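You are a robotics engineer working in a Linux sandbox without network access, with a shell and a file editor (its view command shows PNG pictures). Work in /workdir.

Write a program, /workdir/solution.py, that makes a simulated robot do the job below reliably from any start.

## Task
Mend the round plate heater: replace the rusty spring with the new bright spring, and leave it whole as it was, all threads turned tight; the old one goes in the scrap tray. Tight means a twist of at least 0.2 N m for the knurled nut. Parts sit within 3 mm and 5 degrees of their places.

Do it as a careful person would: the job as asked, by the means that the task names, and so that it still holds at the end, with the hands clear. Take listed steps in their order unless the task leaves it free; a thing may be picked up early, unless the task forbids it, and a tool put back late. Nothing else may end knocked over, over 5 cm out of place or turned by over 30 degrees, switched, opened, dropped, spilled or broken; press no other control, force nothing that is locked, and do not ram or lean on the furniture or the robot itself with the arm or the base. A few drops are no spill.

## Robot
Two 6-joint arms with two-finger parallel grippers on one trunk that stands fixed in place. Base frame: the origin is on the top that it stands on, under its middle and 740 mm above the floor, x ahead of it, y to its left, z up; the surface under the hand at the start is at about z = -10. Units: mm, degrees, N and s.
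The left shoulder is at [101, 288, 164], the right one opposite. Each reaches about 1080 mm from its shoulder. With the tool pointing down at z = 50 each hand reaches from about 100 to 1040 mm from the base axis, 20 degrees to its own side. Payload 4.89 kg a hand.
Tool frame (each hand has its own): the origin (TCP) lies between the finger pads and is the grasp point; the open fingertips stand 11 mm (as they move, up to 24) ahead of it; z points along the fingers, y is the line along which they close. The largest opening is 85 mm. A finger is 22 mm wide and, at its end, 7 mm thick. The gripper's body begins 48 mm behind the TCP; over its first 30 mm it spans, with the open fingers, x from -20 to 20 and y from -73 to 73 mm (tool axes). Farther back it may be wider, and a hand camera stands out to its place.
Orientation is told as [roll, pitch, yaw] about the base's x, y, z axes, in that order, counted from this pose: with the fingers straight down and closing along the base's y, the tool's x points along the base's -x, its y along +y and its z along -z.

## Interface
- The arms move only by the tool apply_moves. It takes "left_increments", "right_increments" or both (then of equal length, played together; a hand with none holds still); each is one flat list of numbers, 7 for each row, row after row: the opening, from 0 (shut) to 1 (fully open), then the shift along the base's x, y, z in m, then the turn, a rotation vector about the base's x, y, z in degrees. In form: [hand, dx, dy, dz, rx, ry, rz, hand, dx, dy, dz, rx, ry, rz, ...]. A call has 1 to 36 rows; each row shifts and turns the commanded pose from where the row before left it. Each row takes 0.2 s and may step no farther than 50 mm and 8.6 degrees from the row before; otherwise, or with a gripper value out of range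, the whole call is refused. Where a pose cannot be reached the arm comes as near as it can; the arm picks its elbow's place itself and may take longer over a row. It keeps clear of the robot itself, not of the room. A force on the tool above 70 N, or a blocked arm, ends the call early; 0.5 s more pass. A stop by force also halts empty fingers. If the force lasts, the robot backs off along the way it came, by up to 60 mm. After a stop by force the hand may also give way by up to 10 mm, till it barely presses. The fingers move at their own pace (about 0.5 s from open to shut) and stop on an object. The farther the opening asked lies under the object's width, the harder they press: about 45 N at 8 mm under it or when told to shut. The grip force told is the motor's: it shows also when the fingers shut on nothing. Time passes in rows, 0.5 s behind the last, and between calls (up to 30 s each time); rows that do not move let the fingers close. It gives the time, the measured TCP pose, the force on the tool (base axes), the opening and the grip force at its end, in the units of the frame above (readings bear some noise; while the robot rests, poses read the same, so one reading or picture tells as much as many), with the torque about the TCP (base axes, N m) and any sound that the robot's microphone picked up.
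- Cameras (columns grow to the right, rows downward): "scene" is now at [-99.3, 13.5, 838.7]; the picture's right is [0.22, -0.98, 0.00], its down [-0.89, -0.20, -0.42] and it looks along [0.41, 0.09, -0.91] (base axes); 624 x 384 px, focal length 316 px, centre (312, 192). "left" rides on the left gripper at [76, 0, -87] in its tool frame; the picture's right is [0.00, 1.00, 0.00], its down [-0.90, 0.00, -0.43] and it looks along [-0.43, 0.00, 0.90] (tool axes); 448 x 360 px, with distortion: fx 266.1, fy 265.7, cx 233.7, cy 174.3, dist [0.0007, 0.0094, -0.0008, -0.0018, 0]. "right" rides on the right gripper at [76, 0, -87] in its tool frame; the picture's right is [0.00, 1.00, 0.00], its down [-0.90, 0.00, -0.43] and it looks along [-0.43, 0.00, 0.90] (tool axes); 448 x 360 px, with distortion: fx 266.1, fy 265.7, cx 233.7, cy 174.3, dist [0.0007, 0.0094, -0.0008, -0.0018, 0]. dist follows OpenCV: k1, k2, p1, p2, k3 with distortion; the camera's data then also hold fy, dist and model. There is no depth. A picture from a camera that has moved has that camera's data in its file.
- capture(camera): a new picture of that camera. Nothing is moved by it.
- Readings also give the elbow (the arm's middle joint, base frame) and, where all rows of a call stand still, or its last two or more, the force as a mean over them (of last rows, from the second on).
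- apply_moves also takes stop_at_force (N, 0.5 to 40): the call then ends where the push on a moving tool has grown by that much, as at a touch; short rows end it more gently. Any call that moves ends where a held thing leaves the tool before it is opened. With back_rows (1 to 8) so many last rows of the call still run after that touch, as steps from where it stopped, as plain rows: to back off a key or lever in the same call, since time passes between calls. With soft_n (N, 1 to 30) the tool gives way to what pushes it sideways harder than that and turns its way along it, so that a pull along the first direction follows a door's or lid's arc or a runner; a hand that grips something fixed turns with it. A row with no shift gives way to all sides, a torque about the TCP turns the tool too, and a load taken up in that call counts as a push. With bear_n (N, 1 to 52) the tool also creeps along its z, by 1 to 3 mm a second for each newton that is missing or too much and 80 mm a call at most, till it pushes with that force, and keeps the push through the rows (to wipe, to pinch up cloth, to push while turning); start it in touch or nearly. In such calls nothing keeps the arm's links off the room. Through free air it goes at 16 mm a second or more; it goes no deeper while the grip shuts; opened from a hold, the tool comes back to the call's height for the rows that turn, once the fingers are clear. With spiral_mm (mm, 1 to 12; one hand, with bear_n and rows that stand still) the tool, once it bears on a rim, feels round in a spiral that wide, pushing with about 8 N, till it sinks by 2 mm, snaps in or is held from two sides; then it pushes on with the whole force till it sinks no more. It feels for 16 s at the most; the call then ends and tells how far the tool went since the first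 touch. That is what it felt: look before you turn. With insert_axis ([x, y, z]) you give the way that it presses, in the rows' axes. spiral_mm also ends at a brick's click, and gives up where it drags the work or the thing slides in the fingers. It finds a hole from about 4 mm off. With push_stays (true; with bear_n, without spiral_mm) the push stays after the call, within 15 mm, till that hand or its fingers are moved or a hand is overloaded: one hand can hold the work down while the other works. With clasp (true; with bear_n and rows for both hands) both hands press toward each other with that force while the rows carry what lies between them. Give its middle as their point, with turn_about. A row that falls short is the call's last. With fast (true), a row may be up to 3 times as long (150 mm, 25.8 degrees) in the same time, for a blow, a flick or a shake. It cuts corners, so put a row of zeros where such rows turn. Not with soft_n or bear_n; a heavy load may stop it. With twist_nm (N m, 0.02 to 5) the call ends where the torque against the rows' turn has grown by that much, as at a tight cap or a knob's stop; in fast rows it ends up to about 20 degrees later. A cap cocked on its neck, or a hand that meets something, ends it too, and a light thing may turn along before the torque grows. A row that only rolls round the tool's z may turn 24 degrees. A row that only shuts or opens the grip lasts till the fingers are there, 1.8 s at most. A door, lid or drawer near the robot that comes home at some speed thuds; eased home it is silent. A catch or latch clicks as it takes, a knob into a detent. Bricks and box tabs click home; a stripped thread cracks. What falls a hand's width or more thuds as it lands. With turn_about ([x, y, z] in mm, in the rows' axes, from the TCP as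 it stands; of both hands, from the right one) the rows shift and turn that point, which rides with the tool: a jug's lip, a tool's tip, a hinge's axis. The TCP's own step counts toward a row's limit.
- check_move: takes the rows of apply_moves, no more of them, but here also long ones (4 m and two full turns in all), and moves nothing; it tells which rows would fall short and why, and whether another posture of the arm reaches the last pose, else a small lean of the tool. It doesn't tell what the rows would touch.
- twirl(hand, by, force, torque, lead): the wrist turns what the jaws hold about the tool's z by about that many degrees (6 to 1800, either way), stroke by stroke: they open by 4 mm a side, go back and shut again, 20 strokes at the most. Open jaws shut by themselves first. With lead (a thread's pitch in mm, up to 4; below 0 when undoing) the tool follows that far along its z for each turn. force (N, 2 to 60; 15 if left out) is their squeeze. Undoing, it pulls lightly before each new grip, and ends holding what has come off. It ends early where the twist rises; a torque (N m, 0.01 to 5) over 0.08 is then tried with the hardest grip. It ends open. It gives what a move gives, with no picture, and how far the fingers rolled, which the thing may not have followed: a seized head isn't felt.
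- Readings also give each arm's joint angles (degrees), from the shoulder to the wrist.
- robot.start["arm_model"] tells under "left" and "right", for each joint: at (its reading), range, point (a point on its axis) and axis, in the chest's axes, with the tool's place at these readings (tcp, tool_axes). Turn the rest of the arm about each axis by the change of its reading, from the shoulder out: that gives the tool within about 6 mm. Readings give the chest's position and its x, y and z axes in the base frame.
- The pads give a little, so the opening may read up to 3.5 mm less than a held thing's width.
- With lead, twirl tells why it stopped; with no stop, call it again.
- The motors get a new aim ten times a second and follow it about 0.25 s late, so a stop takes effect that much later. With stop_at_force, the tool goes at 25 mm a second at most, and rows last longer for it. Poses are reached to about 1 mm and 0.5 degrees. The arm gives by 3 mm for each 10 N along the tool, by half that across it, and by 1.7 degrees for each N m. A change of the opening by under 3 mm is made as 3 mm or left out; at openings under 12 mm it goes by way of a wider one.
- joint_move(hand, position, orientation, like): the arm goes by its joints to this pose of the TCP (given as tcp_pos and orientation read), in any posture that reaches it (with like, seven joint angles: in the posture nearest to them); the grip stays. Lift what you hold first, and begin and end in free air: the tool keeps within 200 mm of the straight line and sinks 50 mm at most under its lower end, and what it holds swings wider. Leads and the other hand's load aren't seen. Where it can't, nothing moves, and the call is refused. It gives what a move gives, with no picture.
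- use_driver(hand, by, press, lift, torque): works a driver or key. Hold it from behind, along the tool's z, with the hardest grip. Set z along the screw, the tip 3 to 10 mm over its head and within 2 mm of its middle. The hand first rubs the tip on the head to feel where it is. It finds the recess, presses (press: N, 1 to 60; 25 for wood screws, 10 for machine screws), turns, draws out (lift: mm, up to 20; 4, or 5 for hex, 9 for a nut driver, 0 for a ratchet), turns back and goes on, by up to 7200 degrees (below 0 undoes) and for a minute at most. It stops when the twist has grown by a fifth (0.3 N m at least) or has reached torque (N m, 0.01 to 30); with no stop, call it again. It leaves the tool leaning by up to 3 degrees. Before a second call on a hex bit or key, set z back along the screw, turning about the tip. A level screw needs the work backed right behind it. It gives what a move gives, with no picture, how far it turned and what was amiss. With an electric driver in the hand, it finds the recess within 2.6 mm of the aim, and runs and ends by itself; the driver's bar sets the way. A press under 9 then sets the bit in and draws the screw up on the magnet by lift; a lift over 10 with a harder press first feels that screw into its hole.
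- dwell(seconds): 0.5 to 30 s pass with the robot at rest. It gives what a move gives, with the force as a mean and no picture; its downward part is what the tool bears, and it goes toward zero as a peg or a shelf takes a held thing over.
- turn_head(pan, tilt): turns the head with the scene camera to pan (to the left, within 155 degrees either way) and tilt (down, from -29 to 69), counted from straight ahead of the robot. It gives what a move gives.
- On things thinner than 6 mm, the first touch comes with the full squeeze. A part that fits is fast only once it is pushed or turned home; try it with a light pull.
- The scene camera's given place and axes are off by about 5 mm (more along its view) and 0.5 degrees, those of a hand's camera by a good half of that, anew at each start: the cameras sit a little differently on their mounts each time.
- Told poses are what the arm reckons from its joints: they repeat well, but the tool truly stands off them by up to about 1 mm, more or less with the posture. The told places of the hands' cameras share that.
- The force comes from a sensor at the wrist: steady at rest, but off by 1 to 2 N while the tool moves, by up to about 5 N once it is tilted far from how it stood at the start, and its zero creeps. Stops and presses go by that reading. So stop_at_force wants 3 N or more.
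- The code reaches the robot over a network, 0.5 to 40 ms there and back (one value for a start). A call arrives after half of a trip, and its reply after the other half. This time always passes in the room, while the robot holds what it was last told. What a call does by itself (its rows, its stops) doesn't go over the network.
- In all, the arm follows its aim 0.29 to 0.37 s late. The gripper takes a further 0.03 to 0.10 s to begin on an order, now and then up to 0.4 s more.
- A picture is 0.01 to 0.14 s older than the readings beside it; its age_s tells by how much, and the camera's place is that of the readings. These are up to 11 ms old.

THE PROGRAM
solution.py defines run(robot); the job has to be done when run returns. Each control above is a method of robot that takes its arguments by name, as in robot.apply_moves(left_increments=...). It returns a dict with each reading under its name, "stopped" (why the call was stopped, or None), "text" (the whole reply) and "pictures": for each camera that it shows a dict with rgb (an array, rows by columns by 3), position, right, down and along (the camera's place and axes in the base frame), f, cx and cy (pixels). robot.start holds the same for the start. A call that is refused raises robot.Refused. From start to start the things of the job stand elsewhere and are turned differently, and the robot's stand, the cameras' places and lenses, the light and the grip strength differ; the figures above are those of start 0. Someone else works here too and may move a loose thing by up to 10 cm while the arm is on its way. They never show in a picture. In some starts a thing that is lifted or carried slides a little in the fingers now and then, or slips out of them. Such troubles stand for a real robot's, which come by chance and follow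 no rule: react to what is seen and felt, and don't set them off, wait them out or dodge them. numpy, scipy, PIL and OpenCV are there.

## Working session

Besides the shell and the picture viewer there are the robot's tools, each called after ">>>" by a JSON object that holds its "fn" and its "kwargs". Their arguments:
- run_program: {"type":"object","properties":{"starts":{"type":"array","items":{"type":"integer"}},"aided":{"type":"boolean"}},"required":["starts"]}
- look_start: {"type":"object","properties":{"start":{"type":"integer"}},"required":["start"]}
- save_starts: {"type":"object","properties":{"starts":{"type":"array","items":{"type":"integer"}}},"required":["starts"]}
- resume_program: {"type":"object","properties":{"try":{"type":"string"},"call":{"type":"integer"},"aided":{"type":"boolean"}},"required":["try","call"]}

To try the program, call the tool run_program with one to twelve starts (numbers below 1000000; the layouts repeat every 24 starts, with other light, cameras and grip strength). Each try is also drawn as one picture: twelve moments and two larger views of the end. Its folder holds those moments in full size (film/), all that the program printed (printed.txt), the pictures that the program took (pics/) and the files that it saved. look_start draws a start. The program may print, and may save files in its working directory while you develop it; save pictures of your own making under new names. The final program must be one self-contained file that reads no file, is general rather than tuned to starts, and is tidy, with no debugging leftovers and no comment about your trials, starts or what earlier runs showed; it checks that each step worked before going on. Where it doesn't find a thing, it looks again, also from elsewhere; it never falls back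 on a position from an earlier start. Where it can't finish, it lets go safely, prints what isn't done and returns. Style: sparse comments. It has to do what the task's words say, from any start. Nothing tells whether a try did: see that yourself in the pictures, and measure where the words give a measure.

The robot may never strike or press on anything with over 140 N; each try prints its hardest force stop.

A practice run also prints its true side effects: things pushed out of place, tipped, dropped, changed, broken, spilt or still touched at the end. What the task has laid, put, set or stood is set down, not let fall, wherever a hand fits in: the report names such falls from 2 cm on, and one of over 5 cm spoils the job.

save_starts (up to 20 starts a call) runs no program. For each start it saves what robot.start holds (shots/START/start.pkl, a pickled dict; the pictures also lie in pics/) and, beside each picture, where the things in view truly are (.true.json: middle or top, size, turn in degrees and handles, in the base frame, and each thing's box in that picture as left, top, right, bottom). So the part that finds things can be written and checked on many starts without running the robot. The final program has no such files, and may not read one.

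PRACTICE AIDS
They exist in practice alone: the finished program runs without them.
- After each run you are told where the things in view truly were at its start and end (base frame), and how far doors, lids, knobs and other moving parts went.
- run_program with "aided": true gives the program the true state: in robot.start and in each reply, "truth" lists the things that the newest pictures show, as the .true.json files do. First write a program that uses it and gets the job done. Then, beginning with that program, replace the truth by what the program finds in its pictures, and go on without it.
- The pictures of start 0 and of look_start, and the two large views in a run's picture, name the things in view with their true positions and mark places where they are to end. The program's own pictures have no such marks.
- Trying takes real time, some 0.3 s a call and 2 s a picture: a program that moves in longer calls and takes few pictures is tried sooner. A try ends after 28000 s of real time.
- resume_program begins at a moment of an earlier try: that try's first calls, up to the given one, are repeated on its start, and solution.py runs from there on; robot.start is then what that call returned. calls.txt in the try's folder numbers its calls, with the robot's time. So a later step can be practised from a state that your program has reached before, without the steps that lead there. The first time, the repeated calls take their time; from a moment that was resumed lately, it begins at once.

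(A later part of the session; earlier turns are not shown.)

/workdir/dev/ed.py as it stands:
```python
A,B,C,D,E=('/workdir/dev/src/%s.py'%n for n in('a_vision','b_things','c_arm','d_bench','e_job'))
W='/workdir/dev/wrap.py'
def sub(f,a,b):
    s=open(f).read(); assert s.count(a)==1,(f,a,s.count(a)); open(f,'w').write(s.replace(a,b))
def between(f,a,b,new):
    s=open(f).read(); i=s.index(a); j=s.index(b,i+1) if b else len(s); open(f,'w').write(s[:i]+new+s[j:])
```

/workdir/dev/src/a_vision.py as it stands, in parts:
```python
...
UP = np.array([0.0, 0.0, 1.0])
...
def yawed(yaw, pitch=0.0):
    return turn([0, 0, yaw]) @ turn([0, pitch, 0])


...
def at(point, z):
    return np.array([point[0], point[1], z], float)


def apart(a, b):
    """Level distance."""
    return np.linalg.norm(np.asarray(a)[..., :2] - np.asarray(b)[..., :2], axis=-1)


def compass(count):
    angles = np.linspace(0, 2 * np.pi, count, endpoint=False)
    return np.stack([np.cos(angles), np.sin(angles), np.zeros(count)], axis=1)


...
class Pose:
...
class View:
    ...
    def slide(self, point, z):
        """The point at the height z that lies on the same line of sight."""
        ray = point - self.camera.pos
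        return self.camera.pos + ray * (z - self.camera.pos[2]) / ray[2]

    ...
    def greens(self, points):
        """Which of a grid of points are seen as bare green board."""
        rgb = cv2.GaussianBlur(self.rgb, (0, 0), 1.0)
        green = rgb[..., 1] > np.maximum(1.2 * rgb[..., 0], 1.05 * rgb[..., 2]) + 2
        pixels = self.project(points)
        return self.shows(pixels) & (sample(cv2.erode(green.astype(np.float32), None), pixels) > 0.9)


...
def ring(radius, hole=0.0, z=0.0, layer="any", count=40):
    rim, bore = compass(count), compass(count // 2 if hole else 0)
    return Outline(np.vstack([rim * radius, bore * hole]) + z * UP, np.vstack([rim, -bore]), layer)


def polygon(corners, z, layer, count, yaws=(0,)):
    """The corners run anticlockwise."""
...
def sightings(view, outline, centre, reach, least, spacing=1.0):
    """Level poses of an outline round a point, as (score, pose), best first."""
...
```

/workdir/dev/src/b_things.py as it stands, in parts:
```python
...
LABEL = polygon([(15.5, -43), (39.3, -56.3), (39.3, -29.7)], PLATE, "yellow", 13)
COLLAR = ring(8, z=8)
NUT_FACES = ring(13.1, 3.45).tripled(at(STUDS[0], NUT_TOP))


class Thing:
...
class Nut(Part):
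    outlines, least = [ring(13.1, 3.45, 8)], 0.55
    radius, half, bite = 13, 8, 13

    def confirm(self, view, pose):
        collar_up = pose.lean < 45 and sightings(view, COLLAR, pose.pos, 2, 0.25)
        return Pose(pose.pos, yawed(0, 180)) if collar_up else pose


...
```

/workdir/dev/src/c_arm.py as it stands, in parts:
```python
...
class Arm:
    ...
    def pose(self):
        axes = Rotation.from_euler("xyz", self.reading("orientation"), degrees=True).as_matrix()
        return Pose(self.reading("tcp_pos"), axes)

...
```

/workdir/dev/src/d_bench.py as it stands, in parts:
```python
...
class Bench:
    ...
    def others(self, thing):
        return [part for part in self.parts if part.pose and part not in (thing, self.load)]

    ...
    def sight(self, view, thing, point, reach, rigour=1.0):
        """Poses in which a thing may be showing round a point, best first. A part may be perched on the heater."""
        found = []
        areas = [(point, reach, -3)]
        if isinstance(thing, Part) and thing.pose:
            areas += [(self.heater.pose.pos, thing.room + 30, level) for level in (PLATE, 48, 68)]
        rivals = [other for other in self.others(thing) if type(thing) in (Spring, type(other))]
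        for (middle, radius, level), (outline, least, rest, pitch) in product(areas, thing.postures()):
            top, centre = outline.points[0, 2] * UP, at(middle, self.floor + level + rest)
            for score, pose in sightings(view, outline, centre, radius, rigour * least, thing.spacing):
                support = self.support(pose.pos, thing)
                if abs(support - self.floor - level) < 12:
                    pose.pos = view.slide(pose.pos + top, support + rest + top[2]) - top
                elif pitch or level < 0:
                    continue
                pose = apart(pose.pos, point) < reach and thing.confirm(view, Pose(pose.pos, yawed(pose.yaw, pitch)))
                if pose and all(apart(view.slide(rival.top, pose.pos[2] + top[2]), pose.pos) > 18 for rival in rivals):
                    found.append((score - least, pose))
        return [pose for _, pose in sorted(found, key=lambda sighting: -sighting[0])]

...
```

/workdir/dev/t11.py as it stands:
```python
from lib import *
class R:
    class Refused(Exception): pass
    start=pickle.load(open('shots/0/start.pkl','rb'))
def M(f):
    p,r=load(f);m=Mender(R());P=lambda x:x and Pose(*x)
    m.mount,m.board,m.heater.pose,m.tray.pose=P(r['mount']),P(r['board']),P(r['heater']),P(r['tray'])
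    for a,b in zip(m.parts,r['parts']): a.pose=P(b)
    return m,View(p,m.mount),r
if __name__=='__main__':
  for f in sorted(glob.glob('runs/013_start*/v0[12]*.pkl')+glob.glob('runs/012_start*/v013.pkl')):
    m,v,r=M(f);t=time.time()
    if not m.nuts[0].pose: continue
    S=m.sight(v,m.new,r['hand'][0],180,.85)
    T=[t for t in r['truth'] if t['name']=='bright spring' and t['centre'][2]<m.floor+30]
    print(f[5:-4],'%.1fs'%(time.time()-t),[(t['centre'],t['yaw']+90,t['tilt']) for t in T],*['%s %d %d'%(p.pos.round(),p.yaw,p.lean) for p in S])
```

```bash
cd /workdir/dev && python3 - <<'E'
from ed import *
sub(B,"""COLLAR = ring(8, z=8)
""","""COLLAR = ring(8, z=8)
NUT_SIDE = polygon([(8, -13), (8, 13), (-3, 13), (-3, 8), (-8, 8), (-8, -8), (-3, -8), (-3, -13)], 0, "ungreen", 7,
                   range(0, 360, 6))
""")
sub(B,"""    radius, half, bite = 13, 8, 13

""","""    radius, half, bite = 13, 8, 13

    def postures(self):
        return super().postures() + [(NUT_SIDE, 0.62, self.radius, 90)]

""")
sub(D,"""        rivals = [other for other in self.others(thing) if type(thing) in (Spring, type(other))]
""","""        rivals = [other for other in self.others(thing) if type(thing) in (Spring, type(other))]
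""")
E
cat > t15.py <<'E'
from t11 import *
fs=sorted(glob.glob('runs/022*/v0[01]*.pkl')+glob.glob('runs/020_start*/v0[234][05].pkl'))
for f in fs:
    m,v,r=M(f)
    if not m.mount: continue
    t=time.time()
    S=sightings(v,NUT_SIDE,at(r['hand'][0],m.floor+13),180,0.5)
    out=[]
    for s,p in S:
        n=min(r['truth'],key=lambda t:apart(t.get('centre',t.get('top')),p.pos))
        d=apart(n.get('centre',n.get('top')),p.pos)
        if n['name'].startswith('knur') and d<10 and n['tilt']<45: continue
        out.append('%.2f %s(%d) t%s cam%d'%(s,n['name'][:8],d,n.get('tilt'),apart(p.pos,v.camera.pos)))
    if out: print(f[5:-4],'%.1fs'%(time.time()-t),out)
E
cd .. && python3 dev/t15.py
```

```text
020_start100/v020 0.6s ['0.59 knurled (26) t0 cam191', '0.59 rusty sp(2) t0 cam6', '0.57 green pr(25) t0 cam53', '0.51 bright s(31) t0 cam127']
020_start100/v025 0.6s ['0.65 green pr(20) t0 cam253', '0.62 bright s(37) t0 cam189', '0.60 scrap tr(64) tNone cam132', '0.55 scrap tr(61) tNone cam116', '0.52 bright s(24) t0 cam207']
020_start100/v030 0.6s ['0.60 knurled (27) t0 cam191', '0.58 green pr(25) t0 cam53', '0.52 bright s(28) t0 cam124']
020_start100/v035 0.6s ['0.59 scrap tr(66) tNone cam164', '0.57 knurled (66) t0 cam191', '0.56 green pr(26) t0 cam199', '0.55 round pl(14) t0 cam204']
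020_start100/v040 0.6s ['0.60 bright s(86) t0 cam190', '0.52 bright s(77) t0 cam187']
020_start100/v045 0.6s ['0.53 knurled (134) t0 cam189']
020_start101/v020 0.6s ['0.61 knurled (39) t0 cam188', '0.60 rusty sp(49) t0 cam56', '0.59 rusty sp(1) t0 cam7', '0.55 knurled (72) t0 cam193', '0.53 scrap tr(59) tNone cam133', '0.52 bright s(29) t0 cam127', '0.51 scrap tr(62) tNone cam131']
020_start101/v025 0.6s ['0.62 scrap tr(132) tNone cam189', '0.61 scrap tr(65) tNone cam133', '0.57 knurled (58) t0 cam120', '0.55 rusty sp(59) t0 cam79', '0.54 scrap tr(6) tNone cam82', '0.52 rusty sp(59) t0 cam52']
020_start101/v030 0.6s ['0.59 knurled (39) t0 cam189', '0.59 bright s(50) t0 cam55', '0.55 knurled (72) t0 cam193', '0.53 rusty sp(60) t0 cam134', '0.52 bright s(30) t0 cam126', '0.50 scrap tr(61) tNone cam133']
020_start101/v035 0.6s ['0.64 spring b(42) t0 cam159', '0.57 knurled (68) t0 cam193', '0.54 spring b(20) t0 cam191']
020_start101/v040 0.6s ['0.61 knurled (131) t0 cam186', '0.56 bright s(124) t0 cam192', '0.55 scrap tr(63) tNone cam105', '0.54 rusty sp(5) t0 cam63', '0.53 scrap tr(57) tNone cam11']
020_start101/v045 0.6s ['0.58 spring b(40) t0 cam81', '0.57 green pr(84) t0 cam189', '0.55 knurled (136) t0 cam193']
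020_start103/v020 0.6s ['0.63 bright s(92) t0 cam192', '0.53 leaflet(134) t0 cam226']
020_start103/v025 0.6s ['0.66 scrap tr(59) tNone cam139', '0.66 spring b(44) t0 cam257', '0.62 spring b(47) t0 cam165', '0.61 scrap tr(62) tNone cam132', '0.60 scrap tr(64) tNone cam126', '0.53 spring b(11) t0 cam202', '0.52 rusty sp(58) t0 cam60', '0.52 rusty sp(59) t0 cam76']
020_start103/v030 0.6s ['0.65 spring b(43) t0 cam237', '0.60 spring b(106) t0 cam193', '0.59 scrap tr(63) tNone cam115', '0.59 scrap tr(62) tNone cam108', '0.58 scrap tr(6) tNone cam67', '0.57 green pr(75) t0 cam197', '0.52 rusty sp(58) t0 cam46', '0.52 rusty sp(59) t0 cam62']
020_start103/v035 0.6s ['0.60 bright s(56) t0 cam58', '0.56 bright s(117) t0 cam198', '0.52 bright s(29) t0 cam130', '0.52 bright s(31) t0 cam130', '0.50 bright s(90) t0 cam168']
020_start103/v040 0.6s ['0.65 spring b(23) t0 cam87', '0.63 spring b(132) t0 cam193', '0.58 scrap tr(61) tNone cam130']
020_start103/v045 0.6s ['0.56 bright s(51) t0 cam58', '0.54 bright s(35) t0 cam135', '0.51 bright s(30) t0 cam129']
020_start104/v020 0.6s ['0.57 rusty sp(50) t0 cam55', '0.56 rusty sp(3) t0 cam9', '0.53 knurled (43) t0 cam197', '0.53 bright s(9) t0 cam118', '0.52 knurled (34) t0 cam201']
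020_start104/v025 0.6s ['0.59 rusty sp(64) t0 cam127', '0.58 rusty sp(64) t0 cam124', '0.55 rusty sp(141) t0 cam196', '0.53 knurled (39) t0 cam201', '0.52 bright s(17) t0 cam190', '0.51 rusty sp(59) t0 cam61']
020_start104/v030 0.6s ['0.57 bright s(51) t0 cam54', '0.54 knurled (43) t0 cam197', '0.51 knurled (35) t0 cam200']
020_start104/v035 0.6s ['0.59 bright s(49) t0 cam207', '0.55 rusty sp(60) t0 cam98', '0.54 rusty sp(61) t0 cam161', '0.52 rusty sp(75) t0 cam195']
020_start104/v040 0.6s ['0.57 green pr(126) t0 cam203', '0.55 knurled (144) t0 cam198', '0.51 knurled (57) t0 cam175']
020_start104/v045 0.6s ['0.58 knurled (144) t0 cam200', '0.55 green pr(124) t0 cam197']
020_start105/v020 0.6s ['0.55 bright s(103) t0 cam200', '0.54 spring b(49) t0 cam55', '0.53 bright s(55) t0 cam152', '0.51 bright s(21) t0 cam108']
020_start105/v025 0.6s ['0.60 rusty sp(55) t0 cam132', '0.56 rusty sp(132) t0 cam209', '0.56 knurled (60) t0 cam87', '0.55 scrap tr(60) tNone cam86', '0.50 rusty sp(82) t0 cam159']
020_start105/v030 0.6s ['0.58 knurled (60) t0 cam199']
020_start105/v035 0.6s ['0.58 bright s(50) t0 cam53', '0.56 knurled (47) t0 cam199', '0.52 bright s(29) t0 cam128', '0.50 bright s(29) t0 cam125', '0.50 spring b(18) t0 cam155']
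020_start105/v040 0.6s ['0.64 bright s(39) t0 cam171', '0.59 spring b(23) t0 cam68', '0.56 knurled (48) t0 cam199']
020_start105/v045 0.6s ['0.56 spring b(50) t3 cam55']
020_start106/v020 0.7s ['0.68 spring b(37) t0 cam241', '0.62 rusty sp(49) t0 cam53', '0.59 spring b(33) t0 cam191', '0.57 rusty sp(4) t0 cam13', '0.55 bright s(30) t0 cam129', '0.52 knurled (50) t0 cam180', '0.52 knurled (46) t0 cam196', '0.51 bright s(30) t0 cam130']
020_start106/v025 0.6s ['0.59 rusty sp(62) t0 cam88', '0.55 knurled (138) t0 cam196', '0.54 rusty sp(62) t0 cam73', '0.51 rusty sp(61) t0 cam63']
020_start106/v030 0.6s ['0.63 spring b(34) t0 cam239', '0.59 bright s(56) t0 cam54', '0.57 spring b(92) t0 cam199', '0.52 bright s(29) t0 cam128', '0.51 knurled (50) t0 cam180', '0.50 bright s(30) t0 cam129']
020_start106/v035 0.7s ['0.63 knurled (80) t0 cam192', '0.62 spring b(49) t0 cam54', '0.56 bright s(35) t0 cam133', '0.54 bright s(19) t0 cam106', '0.52 knurled (50) t0 cam179', '0.51 knurled (45) t0 cam198']
020_start106/v040 0.7s ['0.60 knurled (81) t0 cam192', '0.59 spring b(49) t0 cam53', '0.53 bright s(36) t0 cam134', '0.52 knurled (47) t0 cam199']
020_start106/v045 0.7s ['0.61 knurled (80) t0 cam192', '0.59 spring b(50) t0 cam56', '0.56 bright s(51) t0 cam150', '0.55 bright s(35) t0 cam133', '0.53 knurled (31) t0 cam131', '0.52 knurled (100) t0 cam198', '0.52 knurled (49) t0 cam179', '0.50 bright s(21) t0 cam109']
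020_start107/v020 0.7s ['0.57 bright s(98) t0 cam191', '0.55 bright s(56) t0 cam151', '0.54 spring b(50) t0 cam57', '0.53 bright s(55) t0 cam149', '0.52 bright s(21) t0 cam106']
020_start107/v025 0.7s ['0.56 rusty sp(1) t0 cam6', '0.55 knurled (48) t0 cam192', '0.54 rusty sp(50) t0 cam55']
020_start107/v030 0.6s ['0.62 scrap tr(65) tNone cam134', '0.55 bright s(17) t180 cam203', '0.54 scrap tr(60) tNone cam112', '0.51 scrap tr(2) t6 cam74']
020_start107/v035 0.6s ['0.55 knurled (48) t0 cam192', '0.54 bright s(52) t180 cam57']
020_start107/v040 0.6s ['0.60 spring b(53) t0 cam198', '0.59 knurled (94) t0 cam192', '0.51 scrap tr(60) tNone cam95']
020_start107/v045 0.6s ['0.62 knurled (129) t0 cam199', '0.51 knurled (5) t180 cam23', '0.51 rusty sp(12) t6 cam140']
020_start109/v020 0.6s ['0.59 rusty sp(51) t0 cam52', '0.57 rusty sp(1) t0 cam8', '0.55 knurled (33) t0 cam194', '0.53 knurled (44) t0 cam188', '0.52 bright s(27) t0 cam126', '0.51 bright s(23) t0 cam119']
020_start109/v025 0.6s ['0.62 scrap tr(136) tNone cam194', '0.62 scrap tr(65) tNone cam135', '0.57 scrap tr(63) tNone cam118', '0.56 bright s(13) t0 cam147', '0.55 scrap tr(5) tNone cam82', '0.53 rusty sp(57) t0 cam46', '0.51 rusty sp(59) t0 cam83']
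020_start109/v030 0.6s ['0.56 bright s(51) t0 cam53', '0.56 knurled (34) t0 cam194', '0.54 knurled (44) t0 cam189', '0.52 bright s(28) t0 cam126', '0.51 bright s(29) t0 cam125']
020_start109/v035 0.6s ['0.63 bright s(48) t0 cam184', '0.62 green pr(89) t0 cam194', '0.60 scrap tr(68) tNone cam209', '0.53 bright s(31) t0 cam254', '0.52 round pl(5) t0 cam196', '0.51 rusty sp(59) t0 cam90', '0.51 scrap tr(59) tNone cam123', '0.51 bright s(76) t0 cam189', '0.51 scrap tr(3) tNone cam147']
020_start109/v040 0.6s ['0.61 knurled (138) t0 cam195']
020_start109/v045 0.6s ['0.53 knurled (115) t0 cam195', '0.53 bright s(42) t0 cam76']
020_start110/v020 0.6s ['0.62 knurled (64) t0 cam188', '0.59 rusty sp(51) t0 cam51', '0.56 rusty sp(2) t0 cam5', '0.54 bright s(31) t0 cam125']
020_start110/v025 0.6s ['0.59 scrap tr(64) tNone cam137', '0.57 knurled (46) t0 cam189', '0.57 spring b(35) t0 cam252', '0.55 rusty sp(61) t0 cam102', '0.54 scrap tr(62) tNone cam95', '0.53 rusty sp(57) t0 cam29', '0.51 spring b(96) t0 cam193']
020_start110/v030 0.6s ['0.61 knurled (63) t0 cam188', '0.58 bright s(51) t0 cam51', '0.53 bright s(30) t0 cam125']
020_start110/v035 0.6s ['0.63 spring b(47) t0 cam174', '0.60 knurled (72) t0 cam189', '0.53 knurled (62) t0 cam191', '0.51 knurled (93) t0 cam197']
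020_start110/v040 0.6s ['0.61 bright s(75) t0 cam189']
020_start110/v045 0.6s ['0.60 knurled (135) t0 cam188', '0.53 knurled (41) t0 cam81', '0.51 bright s(97) t0 cam192']
020_start97/v020 0.6s ['0.62 rusty sp(50) t0 cam52', '0.58 rusty sp(2) t0 cam13', '0.57 knurled (47) t0 cam198', '0.55 scrap tr(61) tNone cam175', '0.54 bright s(30) t0 cam129', '0.53 bright s(31) t0 cam135', '0.52 knurled (57) t0 cam187']
020_start97/v025 0.6s ['0.63 scrap tr(136) tNone cam198', '0.63 scrap tr(65) tNone cam144', '0.56 scrap tr(62) tNone cam98', '0.56 rusty sp(62) t0 cam111', '0.53 rusty sp(58) t0 cam35', '0.52 knurled (36) t0 cam189']
020_start97/v030 0.6s ['0.62 bright s(48) t0 cam51', '0.57 knurled (44) t0 cam199', '0.54 knurled (61) t0 cam188', '0.54 bright s(30) t0 cam129', '0.54 bright s(30) t0 cam134', '0.54 rusty sp(61) t0 cam173', '0.50 rusty sp(61) t0 cam172']
020_start97/v035 0.6s ['0.61 bright s(49) t0 cam52', '0.54 bright s(30) t0 cam130', '0.52 rusty sp(60) t0 cam177', '0.52 bright s(30) t0 cam135']
020_start97/v040 0.6s ['0.61 spring b(47) t0 cam53', '0.58 knurled (43) t0 cam199', '0.54 bright s(19) t0 cam114', '0.54 rusty sp(60) t0 cam175', '0.53 knurled (61) t0 cam188']
020_start97/v045 0.6s ['0.63 spring b(49) t0 cam51', '0.58 bright s(96) t0 cam197', '0.56 bright s(51) t0 cam152', '0.56 bright s(60) t0 cam162', '0.52 rusty sp(60) t0 cam175', '0.50 knurled (61) t0 cam187']
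020_start98/v020 0.6s ['0.59 knurled (41) t0 cam194', '0.59 rusty sp(51) t0 cam57', '0.58 rusty sp(0) t0 cam11', '0.55 bright s(28) t0 cam128', '0.50 spring b(17) t0 cam150']
020_start98/v025 0.6s ['0.60 rusty sp(133) t0 cam194', '0.60 scrap tr(65) tNone cam143', '0.57 scrap tr(63) tNone cam131', '0.56 knurled (62) t0 cam196', '0.52 rusty sp(58) t0 cam68', '0.52 rusty sp(58) t0 cam31', '0.51 rusty sp(171) t0 cam213']
020_start98/v030 0.6s ['0.61 knurled (43) t0 cam195', '0.61 bright s(49) t0 cam56', '0.55 bright s(27) t0 cam127', '0.52 bright s(23) t0 cam123', '0.50 spring b(17) t0 cam150']
020_start98/v035 0.6s ['0.60 scrap tr(94) tNone cam192', '0.58 scrap tr(59) tNone cam231', '0.55 bright s(34) t0 cam257', '0.55 round pl(19) t0 cam213']
020_start98/v040 0.6s ['0.62 scrap tr(66) tNone cam178', '0.60 scrap tr(108) tNone cam192', '0.58 rusty sp(63) t0 cam164', '0.56 bright s(127) t0 cam195', '0.54 scrap tr(59) tNone cam108', '0.52 rusty sp(58) t0 cam87', '0.51 rusty sp(12) t0 cam134', '0.50 round pl(71) t0 cam181']
020_start98/v045 0.6s ['0.60 knurled (42) t0 cam86', '0.59 bright s(89) t0 cam193']
020_start99/v020 0.6s ['0.58 rusty sp(3) t0 cam11', '0.56 rusty sp(50) t0 cam53', '0.55 knurled (58) t0 cam196', '0.50 bright s(28) t0 cam126']
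020_start99/v025 0.6s ['0.60 rusty sp(65) t0 cam140', '0.58 green pr(63) t0 cam123', '0.57 rusty sp(140) t0 cam197', '0.55 bright s(13) t0 cam155', '0.51 rusty sp(59) t0 cam74', '0.51 rusty sp(57) t0 cam22']
020_start99/v030 0.6s ['0.57 bright s(51) t0 cam53', '0.55 knurled (59) t0 cam197']
020_start99/v035 0.6s ['0.62 spring b(39) t0 cam139', '0.61 knurled (121) t0 cam196', '0.58 green pr(13) t0 cam207']
020_start99/v040 0.6s ['0.52 scrap tr(58) tNone cam84', '0.51 bright s(23) t0 cam160']
020_start99/v045 0.6s ['0.56 knurled (41) t0 cam79', '0.53 bright s(112) t0 cam197']
022_start107/v001 0.6s ['0.60 bright s(51) t0 cam165', '0.59 knurled (3) t180 cam29', '0.59 knurled (73) t0 cam190', '0.55 bright s(73) t0 cam219', '0.54 bright s(55) t0 cam202', '0.52 bright s(24) t0 cam212']
022_start107/v002 0.6s ['0.68 knurled (0) t90 cam20', '0.64 spring b(56) t0 cam176', '0.62 bright s(91) t180 cam198', '0.53 knurled (42) t0 cam189', '0.53 bright s(75) t0 cam218', '0.51 knurled (51) t0 cam219', '0.51 bright s(53) t0 cam199', '0.50 knurled (65) t0 cam250']
022_start107/v003 0.7s ['0.77 knurled (2) t90 cam76', '0.60 bright s(60) t180 cam218', '0.55 scrap tr(60) tNone cam126', '0.54 bright s(116) t180 cam223', '0.52 rusty sp(12) t6 cam124']
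022_start107/v004 0.6s ['0.73 knurled (0) t90 cam20', '0.60 knurled (155) t0 cam190', '0.51 bright s(60) t0 cam196']
022_start107/v005 0.6s ['0.71 knurled (2) t90 cam118', '0.57 bright s(63) t0 cam215', '0.56 rusty sp(46) t6 cam221', '0.54 bright s(22) t180 cam171', '0.53 bright s(41) t180 cam192', '0.52 scrap tr(58) tNone cam201']
022_start107/v006 0.6s ['0.60 bright s(50) t0 cam165', '0.59 knurled (73) t0 cam193', '0.55 bright s(28) t0 cam214', '0.54 bright s(73) t0 cam219', '0.53 bright s(55) t0 cam203', '0.50 bright s(23) t0 cam167']
022_start107/v007 0.6s ['0.58 knurled (73) t0 cam193', '0.58 bright s(50) t0 cam165', '0.53 bright s(74) t0 cam220', '0.53 bright s(27) t0 cam213', '0.52 bright s(55) t0 cam203']
022_start107/v008 0.6s ['0.70 knurled (0) t90 cam23', '0.64 spring b(57) t0 cam177', '0.63 bright s(113) t180 cam198', '0.51 knurled (61) t0 cam247', '0.51 knurled (44) t0 cam249']
022_start107/v009 0.6s ['0.70 knurled (2) t90 cam77', '0.54 scrap tr(60) tNone cam141', '0.53 bright s(45) t180 cam192', '0.53 bright s(115) t180 cam225', '0.51 rusty sp(13) t6 cam148']
022_start107/v010 0.6s ['0.72 knurled (0) t90 cam23', '0.60 knurled (105) t0 cam191', '0.56 bright s(51) t0 cam161', '0.54 bright s(54) t0 cam200']
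022_start107/v011 0.6s ['0.80 knurled (1) t90 cam115', '0.64 bright s(51) t180 cam128', '0.61 bright s(103) t180 cam192', '0.54 bright s(37) t180 cam134']
022_start107/v012 0.7s ['0.60 bright s(50) t0 cam164', '0.58 knurled (73) t0 cam192', '0.58 knurled (4) t180 cam19', '0.55 bright s(74) t0 cam218', '0.55 bright s(27) t0 cam213', '0.54 bright s(53) t0 cam200']
022_start107/v013 0.6s ['0.57 knurled (178) t0 cam193']
022_start107/v014 0.7s ['0.76 knurled (0) t90 cam24', '0.61 knurled (24) t0 cam242', '0.57 knurled (6) t180 cam152', '0.56 spring b(40) t0 cam198', '0.54 bright s(26) t180 cam201', '0.53 bright s(24) t0 cam211', '0.52 knurled (31) t0 cam244']
022_start107/v015 0.6s ['0.76 knurled (2) t90 cam75', '0.64 knurled (2) t180 cam224', '0.57 knurled (60) t180 cam198', '0.56 spring b(5) t0 cam203']
022_start107/v016 0.6s ['0.76 knurled (0) t90 cam24', '0.57 knurled (174) t90 cam192']
022_start107/v017 0.6s ['0.78 knurled (3) t90 cam115', '0.57 knurled (123) t90 cam198', '0.54 knurled (6) t180 cam244']
022_start107/v018 0.6s ['0.58 knurled (205) t0 cam191']
022_start107/v019 0.6s ['0.74 knurled (0) t90 cam24', '0.63 bright s(45) t180 cam197', '0.62 knurled (3) t180 cam151', '0.57 bright s(99) t0 cam191', '0.57 bright s(27) t180 cam201', '0.56 bright s(63) t180 cam239', '0.56 bright s(23) t0 cam219', '0.55 bright s(57) t0 cam244', '0.53 knurled (25) t0 cam249']
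```

```bash
cd /workdir/dev && python3 - <<'E'
from ed import *
sub(B,"""        collar_up = pose.lean < 45 and sightings(view, COLLAR, pose.pos, 2, 0.25)
        return Pose(pose.pos, yawed(0, 180)) if collar_up else pose
""","""        if pose.lean > 45:
            return pose if view.greens(pose.pos + 24 * compass(24)[None]).mean() > 0.75 else None
        return Pose(pose.pos, yawed(0, 180)) if sightings(view, COLLAR, pose.pos, 2, 0.25) else pose
""")
sub(B,"(NUT_SIDE, 0.62,","(NUT_SIDE, 0.6,")
E
cat > t15.py <<'E'
from t11 import *
fs=sorted(glob.glob('runs/022*/v0*.pkl')+glob.glob('runs/020_start*/v0[34][05].pkl'))
for f in fs:
    m,v,r=M(f)
    if not m.mount: continue
    t=time.time()
    nut=min(m.nuts,key=lambda n:apart(n.pose.pos,v.camera.pos))
    S=m.sight(v,nut,r['hand'][0],180,0.85)
    out=[]
    for p in S:
        n=min(r['truth'],key=lambda t:apart(t.get('centre',t.get('top')),p.pos))
        d=apart(n.get('centre',n.get('top')),p.pos)
        out.append('%d:%s(%d)t%s'%(np.degrees(np.arccos(p.axes[2,2])),n['name'][:8],d,n.get('tilt')))
    if out: print(f[5:-4],'%.1fs'%(time.time()-t),*out)
E
cd .. && python3 dev/t15.py
```

```text
020_start100/v030 1.2s 180:spring b(65)t0 180:bright s(25)t0
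020_start100/v035 1.2s 0:knurled (1)t0 0:round pl(15)t0 90:knurled (5)t0
020_start100/v040 1.2s 0:knurled (1)t0 0:bright s(15)t0 90:knurled (4)t0 0:bright s(1)t0
020_start100/v045 1.2s 0:knurled (0)t0 0:bright s(0)t0 90:knurled (5)t0 180:bright s(3)t0
020_start101/v030 1.1s 180:knurled (40)t0 180:bright s(24)t0
020_start101/v035 1.1s 0:knurled (0)t0 0:round pl(15)t0 90:knurled (5)t0 0:round pl(39)t0
020_start101/v040 1.1s 0:knurled (0)t0 90:knurled (3)t0 180:bright s(10)t0
020_start101/v045 1.1s 0:knurled (0)t0 90:knurled (3)t0 0:round pl(12)t0
020_start103/v030 1.1s 0:knurled (0)t0 0:spring b(48)t0 180:spring b(46)t0 180:spring b(49)t0 0:spring b(36)t0 180:scrap tr(2)tNone 90:knurled (2)t0
020_start103/v035 1.1s 180:knurled (52)t0 180:bright s(58)t0 180:bright s(26)t0 180:bright s(27)t0
020_start103/v040 1.1s 0:knurled (0)t0 90:knurled (5)t0
020_start103/v045 1.1s 0:bright s(18)t0 180:bright s(26)t0
020_start104/v030 1.1s 0:knurled (0)t0 180:knurled (40)t0 180:bright s(26)t0
020_start104/v035 1.1s 0:knurled (0)t0 90:knurled (5)t0 180:rusty sp(12)t0
020_start104/v040 1.1s 0:knurled (0)t0 180:bright s(1)t0 180:bright s(6)t0 90:knurled (6)t0 180:bright s(10)t0
020_start104/v045 1.1s 0:knurled (0)t0 180:bright s(1)t0 90:knurled (5)t0
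020_start105/v030 1.1s 180:knurled (0)t0 90:knurled (7)t0
020_start105/v035 1.1s 180:spring b(63)t0 180:bright s(26)t0 180:bright s(26)t0
020_start105/v040 1.1s 0:knurled (0)t0 90:knurled (6)t0 180:bright s(16)t0
020_start105/v045 1.1s 0:bright s(1)t0 0:knurled (4)t0 180:bright s(1)t0 0:bright s(1)t0
020_start106/v030 1.1s 180:spring b(48)t0 180:bright s(25)t0 180:bright s(51)t0 180:bright s(26)t0
020_start106/v035 1.1s 0:bright s(0)t0 180:bright s(0)t0 0:round pl(1)t0 180:bright s(31)t0 180:bright s(14)t0
020_start106/v040 1.1s 0:knurled (0)t0 0:round pl(0)t0 180:bright s(13)t0 0:bright s(0)t0
020_start106/v045 1.1s 0:bright s(0)t0 0:round pl(1)t0 0:bright s(0)t0
020_start107/v030 1.1s 180:knurled (1)t0 90:knurled (6)t0
020_start107/v035 1.1s 180:spring b(64)t0 180:bright s(25)t0 180:bright s(24)t0
020_start107/v040 1.1s 0:knurled (0)t0 90:knurled (5)t0
020_start107/v045 1.1s 180:knurled (0)t180 90:knurled (5)t180
020_start109/v030 1.1s 180:knurled (61)t0
020_start109/v035 1.1s 0:knurled (0)t0 0:round pl(17)t0 90:knurled (4)t0
020_start109/v040 1.1s 0:knurled (0)t0 180:bright s(2)t0 90:knurled (4)t0 180:bright s(9)t0 180:bright s(5)t0
020_start109/v045 1.1s 0:knurled (1)t0 90:knurled (5)t0 180:bright s(0)t0
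020_start110/v030 1.1s 0:spring b(65)t0 180:bright s(25)t0
020_start110/v035 1.1s 0:knurled (0)t0 0:round pl(16)t0 90:knurled (5)t0
020_start110/v040 1.1s 0:knurled (0)t0 90:knurled (5)t0 180:bright s(1)t0
020_start110/v045 1.1s 0:knurled (1)t0 90:knurled (5)t0
020_start97/v030 1.1s 0:knurled (0)t0 180:knurled (40)t0 90:knurled (6)t0 180:bright s(25)t0
020_start97/v035 1.1s 0:knurled (1)t0 90:knurled (4)t0 0:bright s(19)t0
020_start97/v040 1.1s 0:bright s(0)t0 0:round pl(0)t0 0:bright s(2)t0
020_start97/v045 1.1s 0:bright s(0)t0 0:round pl(0)t0 0:bright s(1)t0
020_start98/v030 1.1s 180:spring b(64)t0 180:bright s(25)t0 180:bright s(25)t0
020_start98/v035 1.2s 0:knurled (0)t0 0:round pl(18)t0 90:knurled (3)t0 0:bright s(15)t0
020_start98/v040 1.1s 0:knurled (0)t0 90:knurled (6)t0 180:bright s(1)t0 180:bright s(6)t0 180:rusty sp(8)t0 180:bright s(9)t0
020_start98/v045 1.1s 0:knurled (0)t0 90:knurled (4)t0 0:round pl(12)t0 0:bright s(1)t0
020_start99/v030 1.1s 0:knurled (0)t0 180:knurled (40)t0 90:knurled (4)t0 180:bright s(26)t0
020_start99/v035 1.1s 0:knurled (0)t0 90:knurled (6)t0
020_start99/v040 1.1s 0:knurled (0)t0 180:bright s(0)t0 180:bright s(7)t0 90:knurled (4)t0 180:bright s(3)t0
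020_start99/v045 1.1s 0:knurled (0)t0 90:knurled (4)t0
022_start107/v001 1.1s 180:knurled (0)t180 90:knurled (4)t180 0:bright s(0)t180 0:bright s(12)t180
022_start107/v002 1.1s 90:knurled (0)t90 0:round pl(13)t0
022_start107/v003 1.1s 90:knurled (3)t90 90:bright s(116)t180
022_start107/v004 1.2s 90:knurled (1)t90 0:bright s(0)t180 0:bright s(11)t180
022_start107/v005 1.1s 0:round pl(16)t0 0:bright s(0)t0
022_start107/v006 1.2s 0:knurled (0)t0 90:knurled (5)t0 0:bright s(0)t180
022_start107/v007 1.2s 0:knurled (0)t0 90:knurled (5)t0 0:bright s(0)t180
022_start107/v008 1.2s 90:knurled (1)t90 0:round pl(13)t0
022_start107/v009 1.1s 90:knurled (2)t90 0:round pl(16)t0 90:bright s(115)t180
022_start107/v010 1.2s 90:knurled (0)t90 0:round pl(12)t0 0:bright s(0)t180
022_start107/v011 1.1s 0:bright s(0)t0 0:round pl(9)t0 180:bright s(2)t0 180:rusty sp(25)t6 0:knurled (0)t0 0:bright s(1)t180 0:bright s(13)t180
022_start107/v012 1.1s 180:knurled (0)t180 90:knurled (5)t180 0:bright s(0)t180
022_start107/v013 1.2s 0:knurled (0)t0 180:bright s(2)t0 90:knurled (5)t0 180:bright s(9)t0
022_start107/v014 1.2s 90:knurled (1)t90 90:knurled (25)t0 180:bright s(12)t0 0:bright s(0)t0
022_start107/v015 1.1s 90:knurled (3)t90 0:spring b(16)t0 0:round pl(23)t0
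022_start107/v016 1.1s 90:knurled (0)t90 180:bright s(2)t0 0:bright s(9)t0
022_start107/v017 1.1s 90:knurled (2)t90 0:spring b(9)t0 0:bright s(20)t180
022_start107/v018 1.2s 0:knurled (0)t0 180:bright s(2)t0 90:knurled (5)t0 180:bright s(9)t0
022_start107/v019 1.2s 90:knurled (1)t90 0:spring b(18)t0 180:bright s(0)t0 180:bright s(13)t0 0:bright s(35)t0
022_start107/v020 1.2s 90:knurled (0)t90 180:bright s(2)t180
022_start107/v021 1.2s 90:knurled (0)t90 180:bright s(12)t0 180:bright s(1)t0
022_start107/v022 1.2s 90:knurled (3)t90 0:spring b(3)t0 0:bright s(10)t0 0:bright s(1)t0
022_start107/v023 1.2s 180:knurled (0)t180 0:bright s(10)t0 90:knurled (4)t180 0:bright s(1)t0
022_start107/v024 1.2s 180:knurled (0)t180 90:knurled (5)t180 0:bright s(0)t180
022_start107/v025 1.2s 90:knurled (1)t90 90:bright s(168)t180 0:bright s(0)t180 180:bright s(13)t180
022_start107/v027 1.2s 90:knurled (1)t90 0:round pl(13)t0
022_start107/v028 1.2s 90:knurled (4)t90 0:round pl(3)t0 0:spring b(38)t0 180:spring b(39)t0 180:rusty sp(23)t6 180:green pr(37)t0
022_start107/v029 1.2s 0:knurled (0)t0 90:knurled (4)t0 0:bright s(0)t180
022_start107/v030 1.2s 180:knurled (0)t180 90:knurled (5)t180 180:bright s(2)t0 0:bright s(10)t0
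022_start107/v031 1.2s 90:knurled (1)t90 0:bright s(0)t0 180:bright s(13)t0
022_start107/v032 1.2s 90:knurled (1)t90 0:bright s(13)t0 0:bright s(1)t0 180:knurled (25)t0
022_start107/v033 1.2s 90:knurled (0)t90 180:bright s(1)t0 180:bright s(13)t0 90:knurled (23)t0
022_start107/v034 1.2s 90:knurled (5)t90 180:green pr(37)t0 180:green pr(36)t0 0:spring b(51)t0
022_start107/v035 1.2s 0:knurled (0)t0 90:knurled (4)t0 180:bright s(1)t0 180:bright s(11)t0 180:bright s(7)t0
022_start107/v036 1.2s 0:knurled (0)t0 90:knurled (4)t0 0:bright s(1)t0 0:bright s(8)t0
022_start107/v037 1.1s 90:knurled (1)t90 0:bright s(1)t0
022_start107/v038 1.1s 90:knurled (1)t90 0:green pr(14)t0
022_start107/v039 1.1s 90:knurled (1)t90
022_start107/v040 1.1s 90:knurled (3)t90
022_start107/v041 1.1s 180:knurled (0)t180 90:knurled (5)t180 0:bright s(8)t0 0:bright s(1)t0
```

```bash
cd /workdir/dev && cat > t15.py <<'E'
from t11 import *
fs=sorted(glob.glob('runs/020_start*/v0[345][0257].pkl'))
n=0
for f in fs:
    m,v,r=M(f)
    if not m.mount: continue
    out=[]
    for t in r['truth']:
        c=np.array(t.get('centre',t.get('top')))
        if 'spring' not in t['name'] and 'knur' not in t['name'] or 'brack' in t['name'] or apart(c,v.camera.pos)>90: continue
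        best=(0,0)
        for level in (-3,28,48,68):
            c2=v.slide(c+(16 if 'spring' in t['name'] else 8)*UP,m.floor+level+16)-8*UP
            for s,p in sightings(v,Nut.outlines[0],c2,6,0.3)[:1]: best=max(best,(s,level))
        if 'knur' in t['name']:
            if best[0]<0.8: out.append('NUT %.2f L%d z%d'%(*best,c[2]-m.floor))
        elif best[0]>0.53: out.append('%.2f L%d z%d'%(*best,c[2]-m.floor))
    if out: print(f[5:-4],out)
E
cd .. && python3 dev/t15.py
```

```text
020_start100/v030 ['0.73 L-3 z44', 'NUT 0.00 L0 z8']
020_start100/v037 ['0.65 L28 z44', 'NUT 0.00 L0 z130']
020_start100/v042 ['0.81 L68 z44', 'NUT 0.00 L0 z130']
020_start100/v045 ['0.61 L48 z44']
020_start100/v047 ['0.86 L68 z44', 'NUT 0.00 L0 z131']
020_start101/v030 ['0.67 L-3 z44', 'NUT 0.00 L0 z8']
020_start101/v037 ['0.66 L48 z44', 'NUT 0.00 L0 z131']
020_start101/v040 ['0.59 L-3 z20']
020_start101/v042 ['0.82 L68 z44', 'NUT 0.00 L0 z130']
020_start101/v047 ['0.84 L68 z44', 'NUT 0.00 L0 z130']
020_start103/v030 ['0.65 L-3 z20']
020_start103/v032 ['0.59 L-3 z16']
020_start103/v035 ['NUT 0.00 L0 z8']
020_start103/v042 ['NUT 0.00 L0 z8']
020_start103/v045 ['NUT 0.00 L0 z8']
020_start103/v047 ['NUT 0.00 L0 z8']
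020_start103/v052 ['0.59 L48 z44', 'NUT 0.00 L0 z130']
020_start103/v055 ['0.54 L48 z44']
020_start103/v057 ['0.86 L68 z44', 'NUT 0.77 L68 z74', 'NUT 0.00 L0 z130']
020_start104/v030 ['0.77 L-3 z44']
020_start104/v037 ['0.63 L28 z44', 'NUT 0.00 L0 z130']
020_start104/v040 ['0.60 L48 z44']
020_start104/v042 ['0.85 L68 z44', 'NUT 0.00 L0 z129']
020_start104/v047 ['0.87 L68 z44', 'NUT 0.00 L0 z131']
020_start105/v030 ['0.61 L48 z7']
020_start105/v032 ['0.53 L-3 z16']
020_start105/v035 ['0.59 L-3 z44', 'NUT 0.00 L0 z8']
020_start105/v042 ['0.59 L48 z44', 'NUT 0.00 L0 z8']
020_start105/v045 ['0.59 L48 z44', 'NUT 0.31 L-3 z131']
020_start105/v047 ['0.86 L68 z44']
020_start105/v050 ['0.80 L68 z44', 'NUT 0.00 L0 z130']
020_start105/v052 ['0.78 L68 z44']
020_start105/v055 ['0.84 L68 z44', 'NUT 0.34 L-3 z130']
020_start105/v057 ['0.84 L68 z44']
020_start106/v030 ['NUT 0.00 L0 z7']
020_start106/v032 ['NUT 0.00 L0 z7']
020_start106/v035 ['0.66 L48 z43', 'NUT 0.00 L0 z7']
020_start106/v040 ['0.85 L68 z43']
020_start106/v042 ['0.58 L28 z43']
020_start106/v045 ['0.83 L68 z43']
020_start106/v050 ['0.86 L68 z43']
020_start107/v030 ['0.65 L-3 z15']
020_start107/v035 ['0.61 L-3 z44', 'NUT 0.00 L0 z8']
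020_start109/v030 ['0.67 L-3 z44', 'NUT 0.00 L0 z8']
020_start109/v037 ['0.63 L28 z44', 'NUT 0.00 L0 z130']
020_start109/v040 ['0.57 L48 z44']
020_start109/v042 ['0.89 L68 z44', 'NUT 0.00 L0 z131']
020_start109/v045 ['0.55 L48 z44']
020_start109/v047 ['0.87 L68 z44', 'NUT 0.32 L-3 z130']
020_start110/v030 ['0.70 L-3 z44', 'NUT 0.00 L0 z8']
020_start110/v037 ['0.60 L48 z44', 'NUT 0.00 L0 z131']
020_start110/v042 ['0.84 L68 z44', 'NUT 0.00 L0 z131']
020_start110/v047 ['0.87 L68 z44', 'NUT 0.00 L0 z130']
020_start97/v030 ['0.72 L-3 z44']
020_start97/v035 ['0.63 L-3 z44']
020_start97/v040 ['0.88 L68 z44']
020_start97/v042 ['0.63 L48 z44']
020_start97/v045 ['0.88 L68 z44']
020_start97/v050 ['0.91 L68 z44']
020_start98/v030 ['0.63 L-3 z43', 'NUT 0.00 L0 z7']
020_start98/v037 ['0.57 L48 z43', 'NUT 0.31 L-3 z128']
020_start98/v040 ['0.53 L68 z43']
020_start98/v042 ['0.86 L68 z43', 'NUT 0.00 L0 z129']
020_start98/v047 ['0.84 L68 z43', 'NUT 0.00 L0 z130']
020_start99/v030 ['0.65 L-3 z44']
020_start99/v037 ['0.60 L28 z44', 'NUT 0.00 L0 z130']
020_start99/v040 ['0.59 L48 z44']
020_start99/v042 ['0.77 L68 z43', 'NUT 0.31 L-3 z129']
020_start99/v047 ['0.84 L68 z43', 'NUT 0.00 L0 z130']
```

```bash
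cd /workdir && python3 - <<'E'
import glob,re,collections
D=collections.defaultdict(list)
for f in glob.glob('runs/020_start*/log.txt')+glob.glob('runs/017_start*/log.txt'):
    st=[];first=False
    for l in open(f):
        s=l.strip()
        if s.startswith('>'): st.append([' '.join(s.split()[1:3]),0,0])
        elif s[:1] in '<!' and st: st.pop()
        elif s.startswith('. sight') and st:
            m=re.search(r'\[\[([\d.]+)',s)
            if st[-1][1]==0 and 'coils' not in s: D[st[-1][0]+' score'].append(float(m.group(1)))
            st[-1][1]+=1
        elif s.startswith('. fit') and st:
            m=re.search(r'([\d.]+)\]$',s)
            if st[-1][2]==0: D[st[-1][0]+' share'].append(float(m.group(1)))
            st[-1][2]+=1
for k,v in sorted(D.items()): v.sort(); print(k,len(v),v[:6],v[len(v)//2])
E
```

```text
calibrate score 16 [0.51, 0.53, 0.54, 0.56, 0.56, 0.58] 0.75
calibrate share 16 [0.64, 0.66, 0.69, 0.69, 0.72, 0.94] 0.97
check_grip bracket score 20 [0.49, 0.51, 0.51, 0.53, 0.54, 0.55] 0.6
check_grip bracket share 20 [0.39, 0.43, 0.43, 0.46, 0.48, 0.49] 0.56
check_grip knurled score 45 [0.68, 0.69, 0.69, 0.7, 0.7, 0.7] 0.76
check_grip knurled share 45 [0.58, 0.68, 0.72, 0.77, 0.77, 0.77] 0.83
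check_grip new score 16 [0.75, 0.76, 0.76, 0.76, 0.77, 0.78] 0.8
check_grip new share 16 [0.82, 0.87, 0.87, 0.87, 0.88, 0.88] 0.92
check_heater share 299 [0.63, 0.64, 0.64, 0.64, 0.64, 0.64] 0.73
find bracket score 21 [0.76, 0.79, 0.8, 0.82, 0.82, 0.82] 0.85
find bracket share 21 [0.79, 0.8, 0.8, 0.8, 0.81, 0.81] 0.84
find heater score 16 [0.27, 0.29, 0.36, 0.36, 0.42, 0.49] 0.58
find heater share 16 [0.4, 0.4, 0.43, 0.46, 0.51, 0.55] 0.59
find knurled score 54 [0.89, 0.89, 0.9, 0.9, 0.9, 0.9] 0.93
find knurled share 54 [0.88, 0.88, 0.88, 0.92, 0.95, 0.96] 0.99
find new score 36 [0.66, 0.71, 0.72, 0.73, 0.74, 0.75] 0.89
find new share 36 [0.72, 0.73, 0.75, 0.8, 0.83, 0.85] 0.89
find rusty score 16 [0.81, 0.82, 0.83, 0.84, 0.85, 0.85] 0.88
find rusty share 16 [0.8, 0.81, 0.83, 0.86, 0.86, 0.87] 0.88
find scrap score 48 [0.88, 0.88, 0.89, 0.89, 0.89, 0.9] 0.95
find scrap share 48 [0.53, 0.55, 0.56, 0.78, 0.8, 0.83] 0.88
scan_room share 16 [0.52, 0.52, 0.56, 0.68, 0.72, 0.75] 0.9
screw_on knurled share 45 [0.97, 0.98, 0.98, 0.98, 0.98, 0.98] 1.0
sits bracket score 32 [0.65, 0.67, 0.68, 0.69, 0.69, 0.69] 0.74
sits knurled score 93 [0.79, 0.81, 0.82, 0.82, 0.83, 0.83] 0.92
sits new score 16 [0.74, 0.78, 0.79, 0.81, 0.81, 0.82] 0.82
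sits rusty score 16 [0.89, 0.9, 0.9, 0.91, 0.91, 0.91] 0.92
survey share 16 [0.69, 0.7, 0.71, 0.71, 0.71, 0.72] 0.74
```

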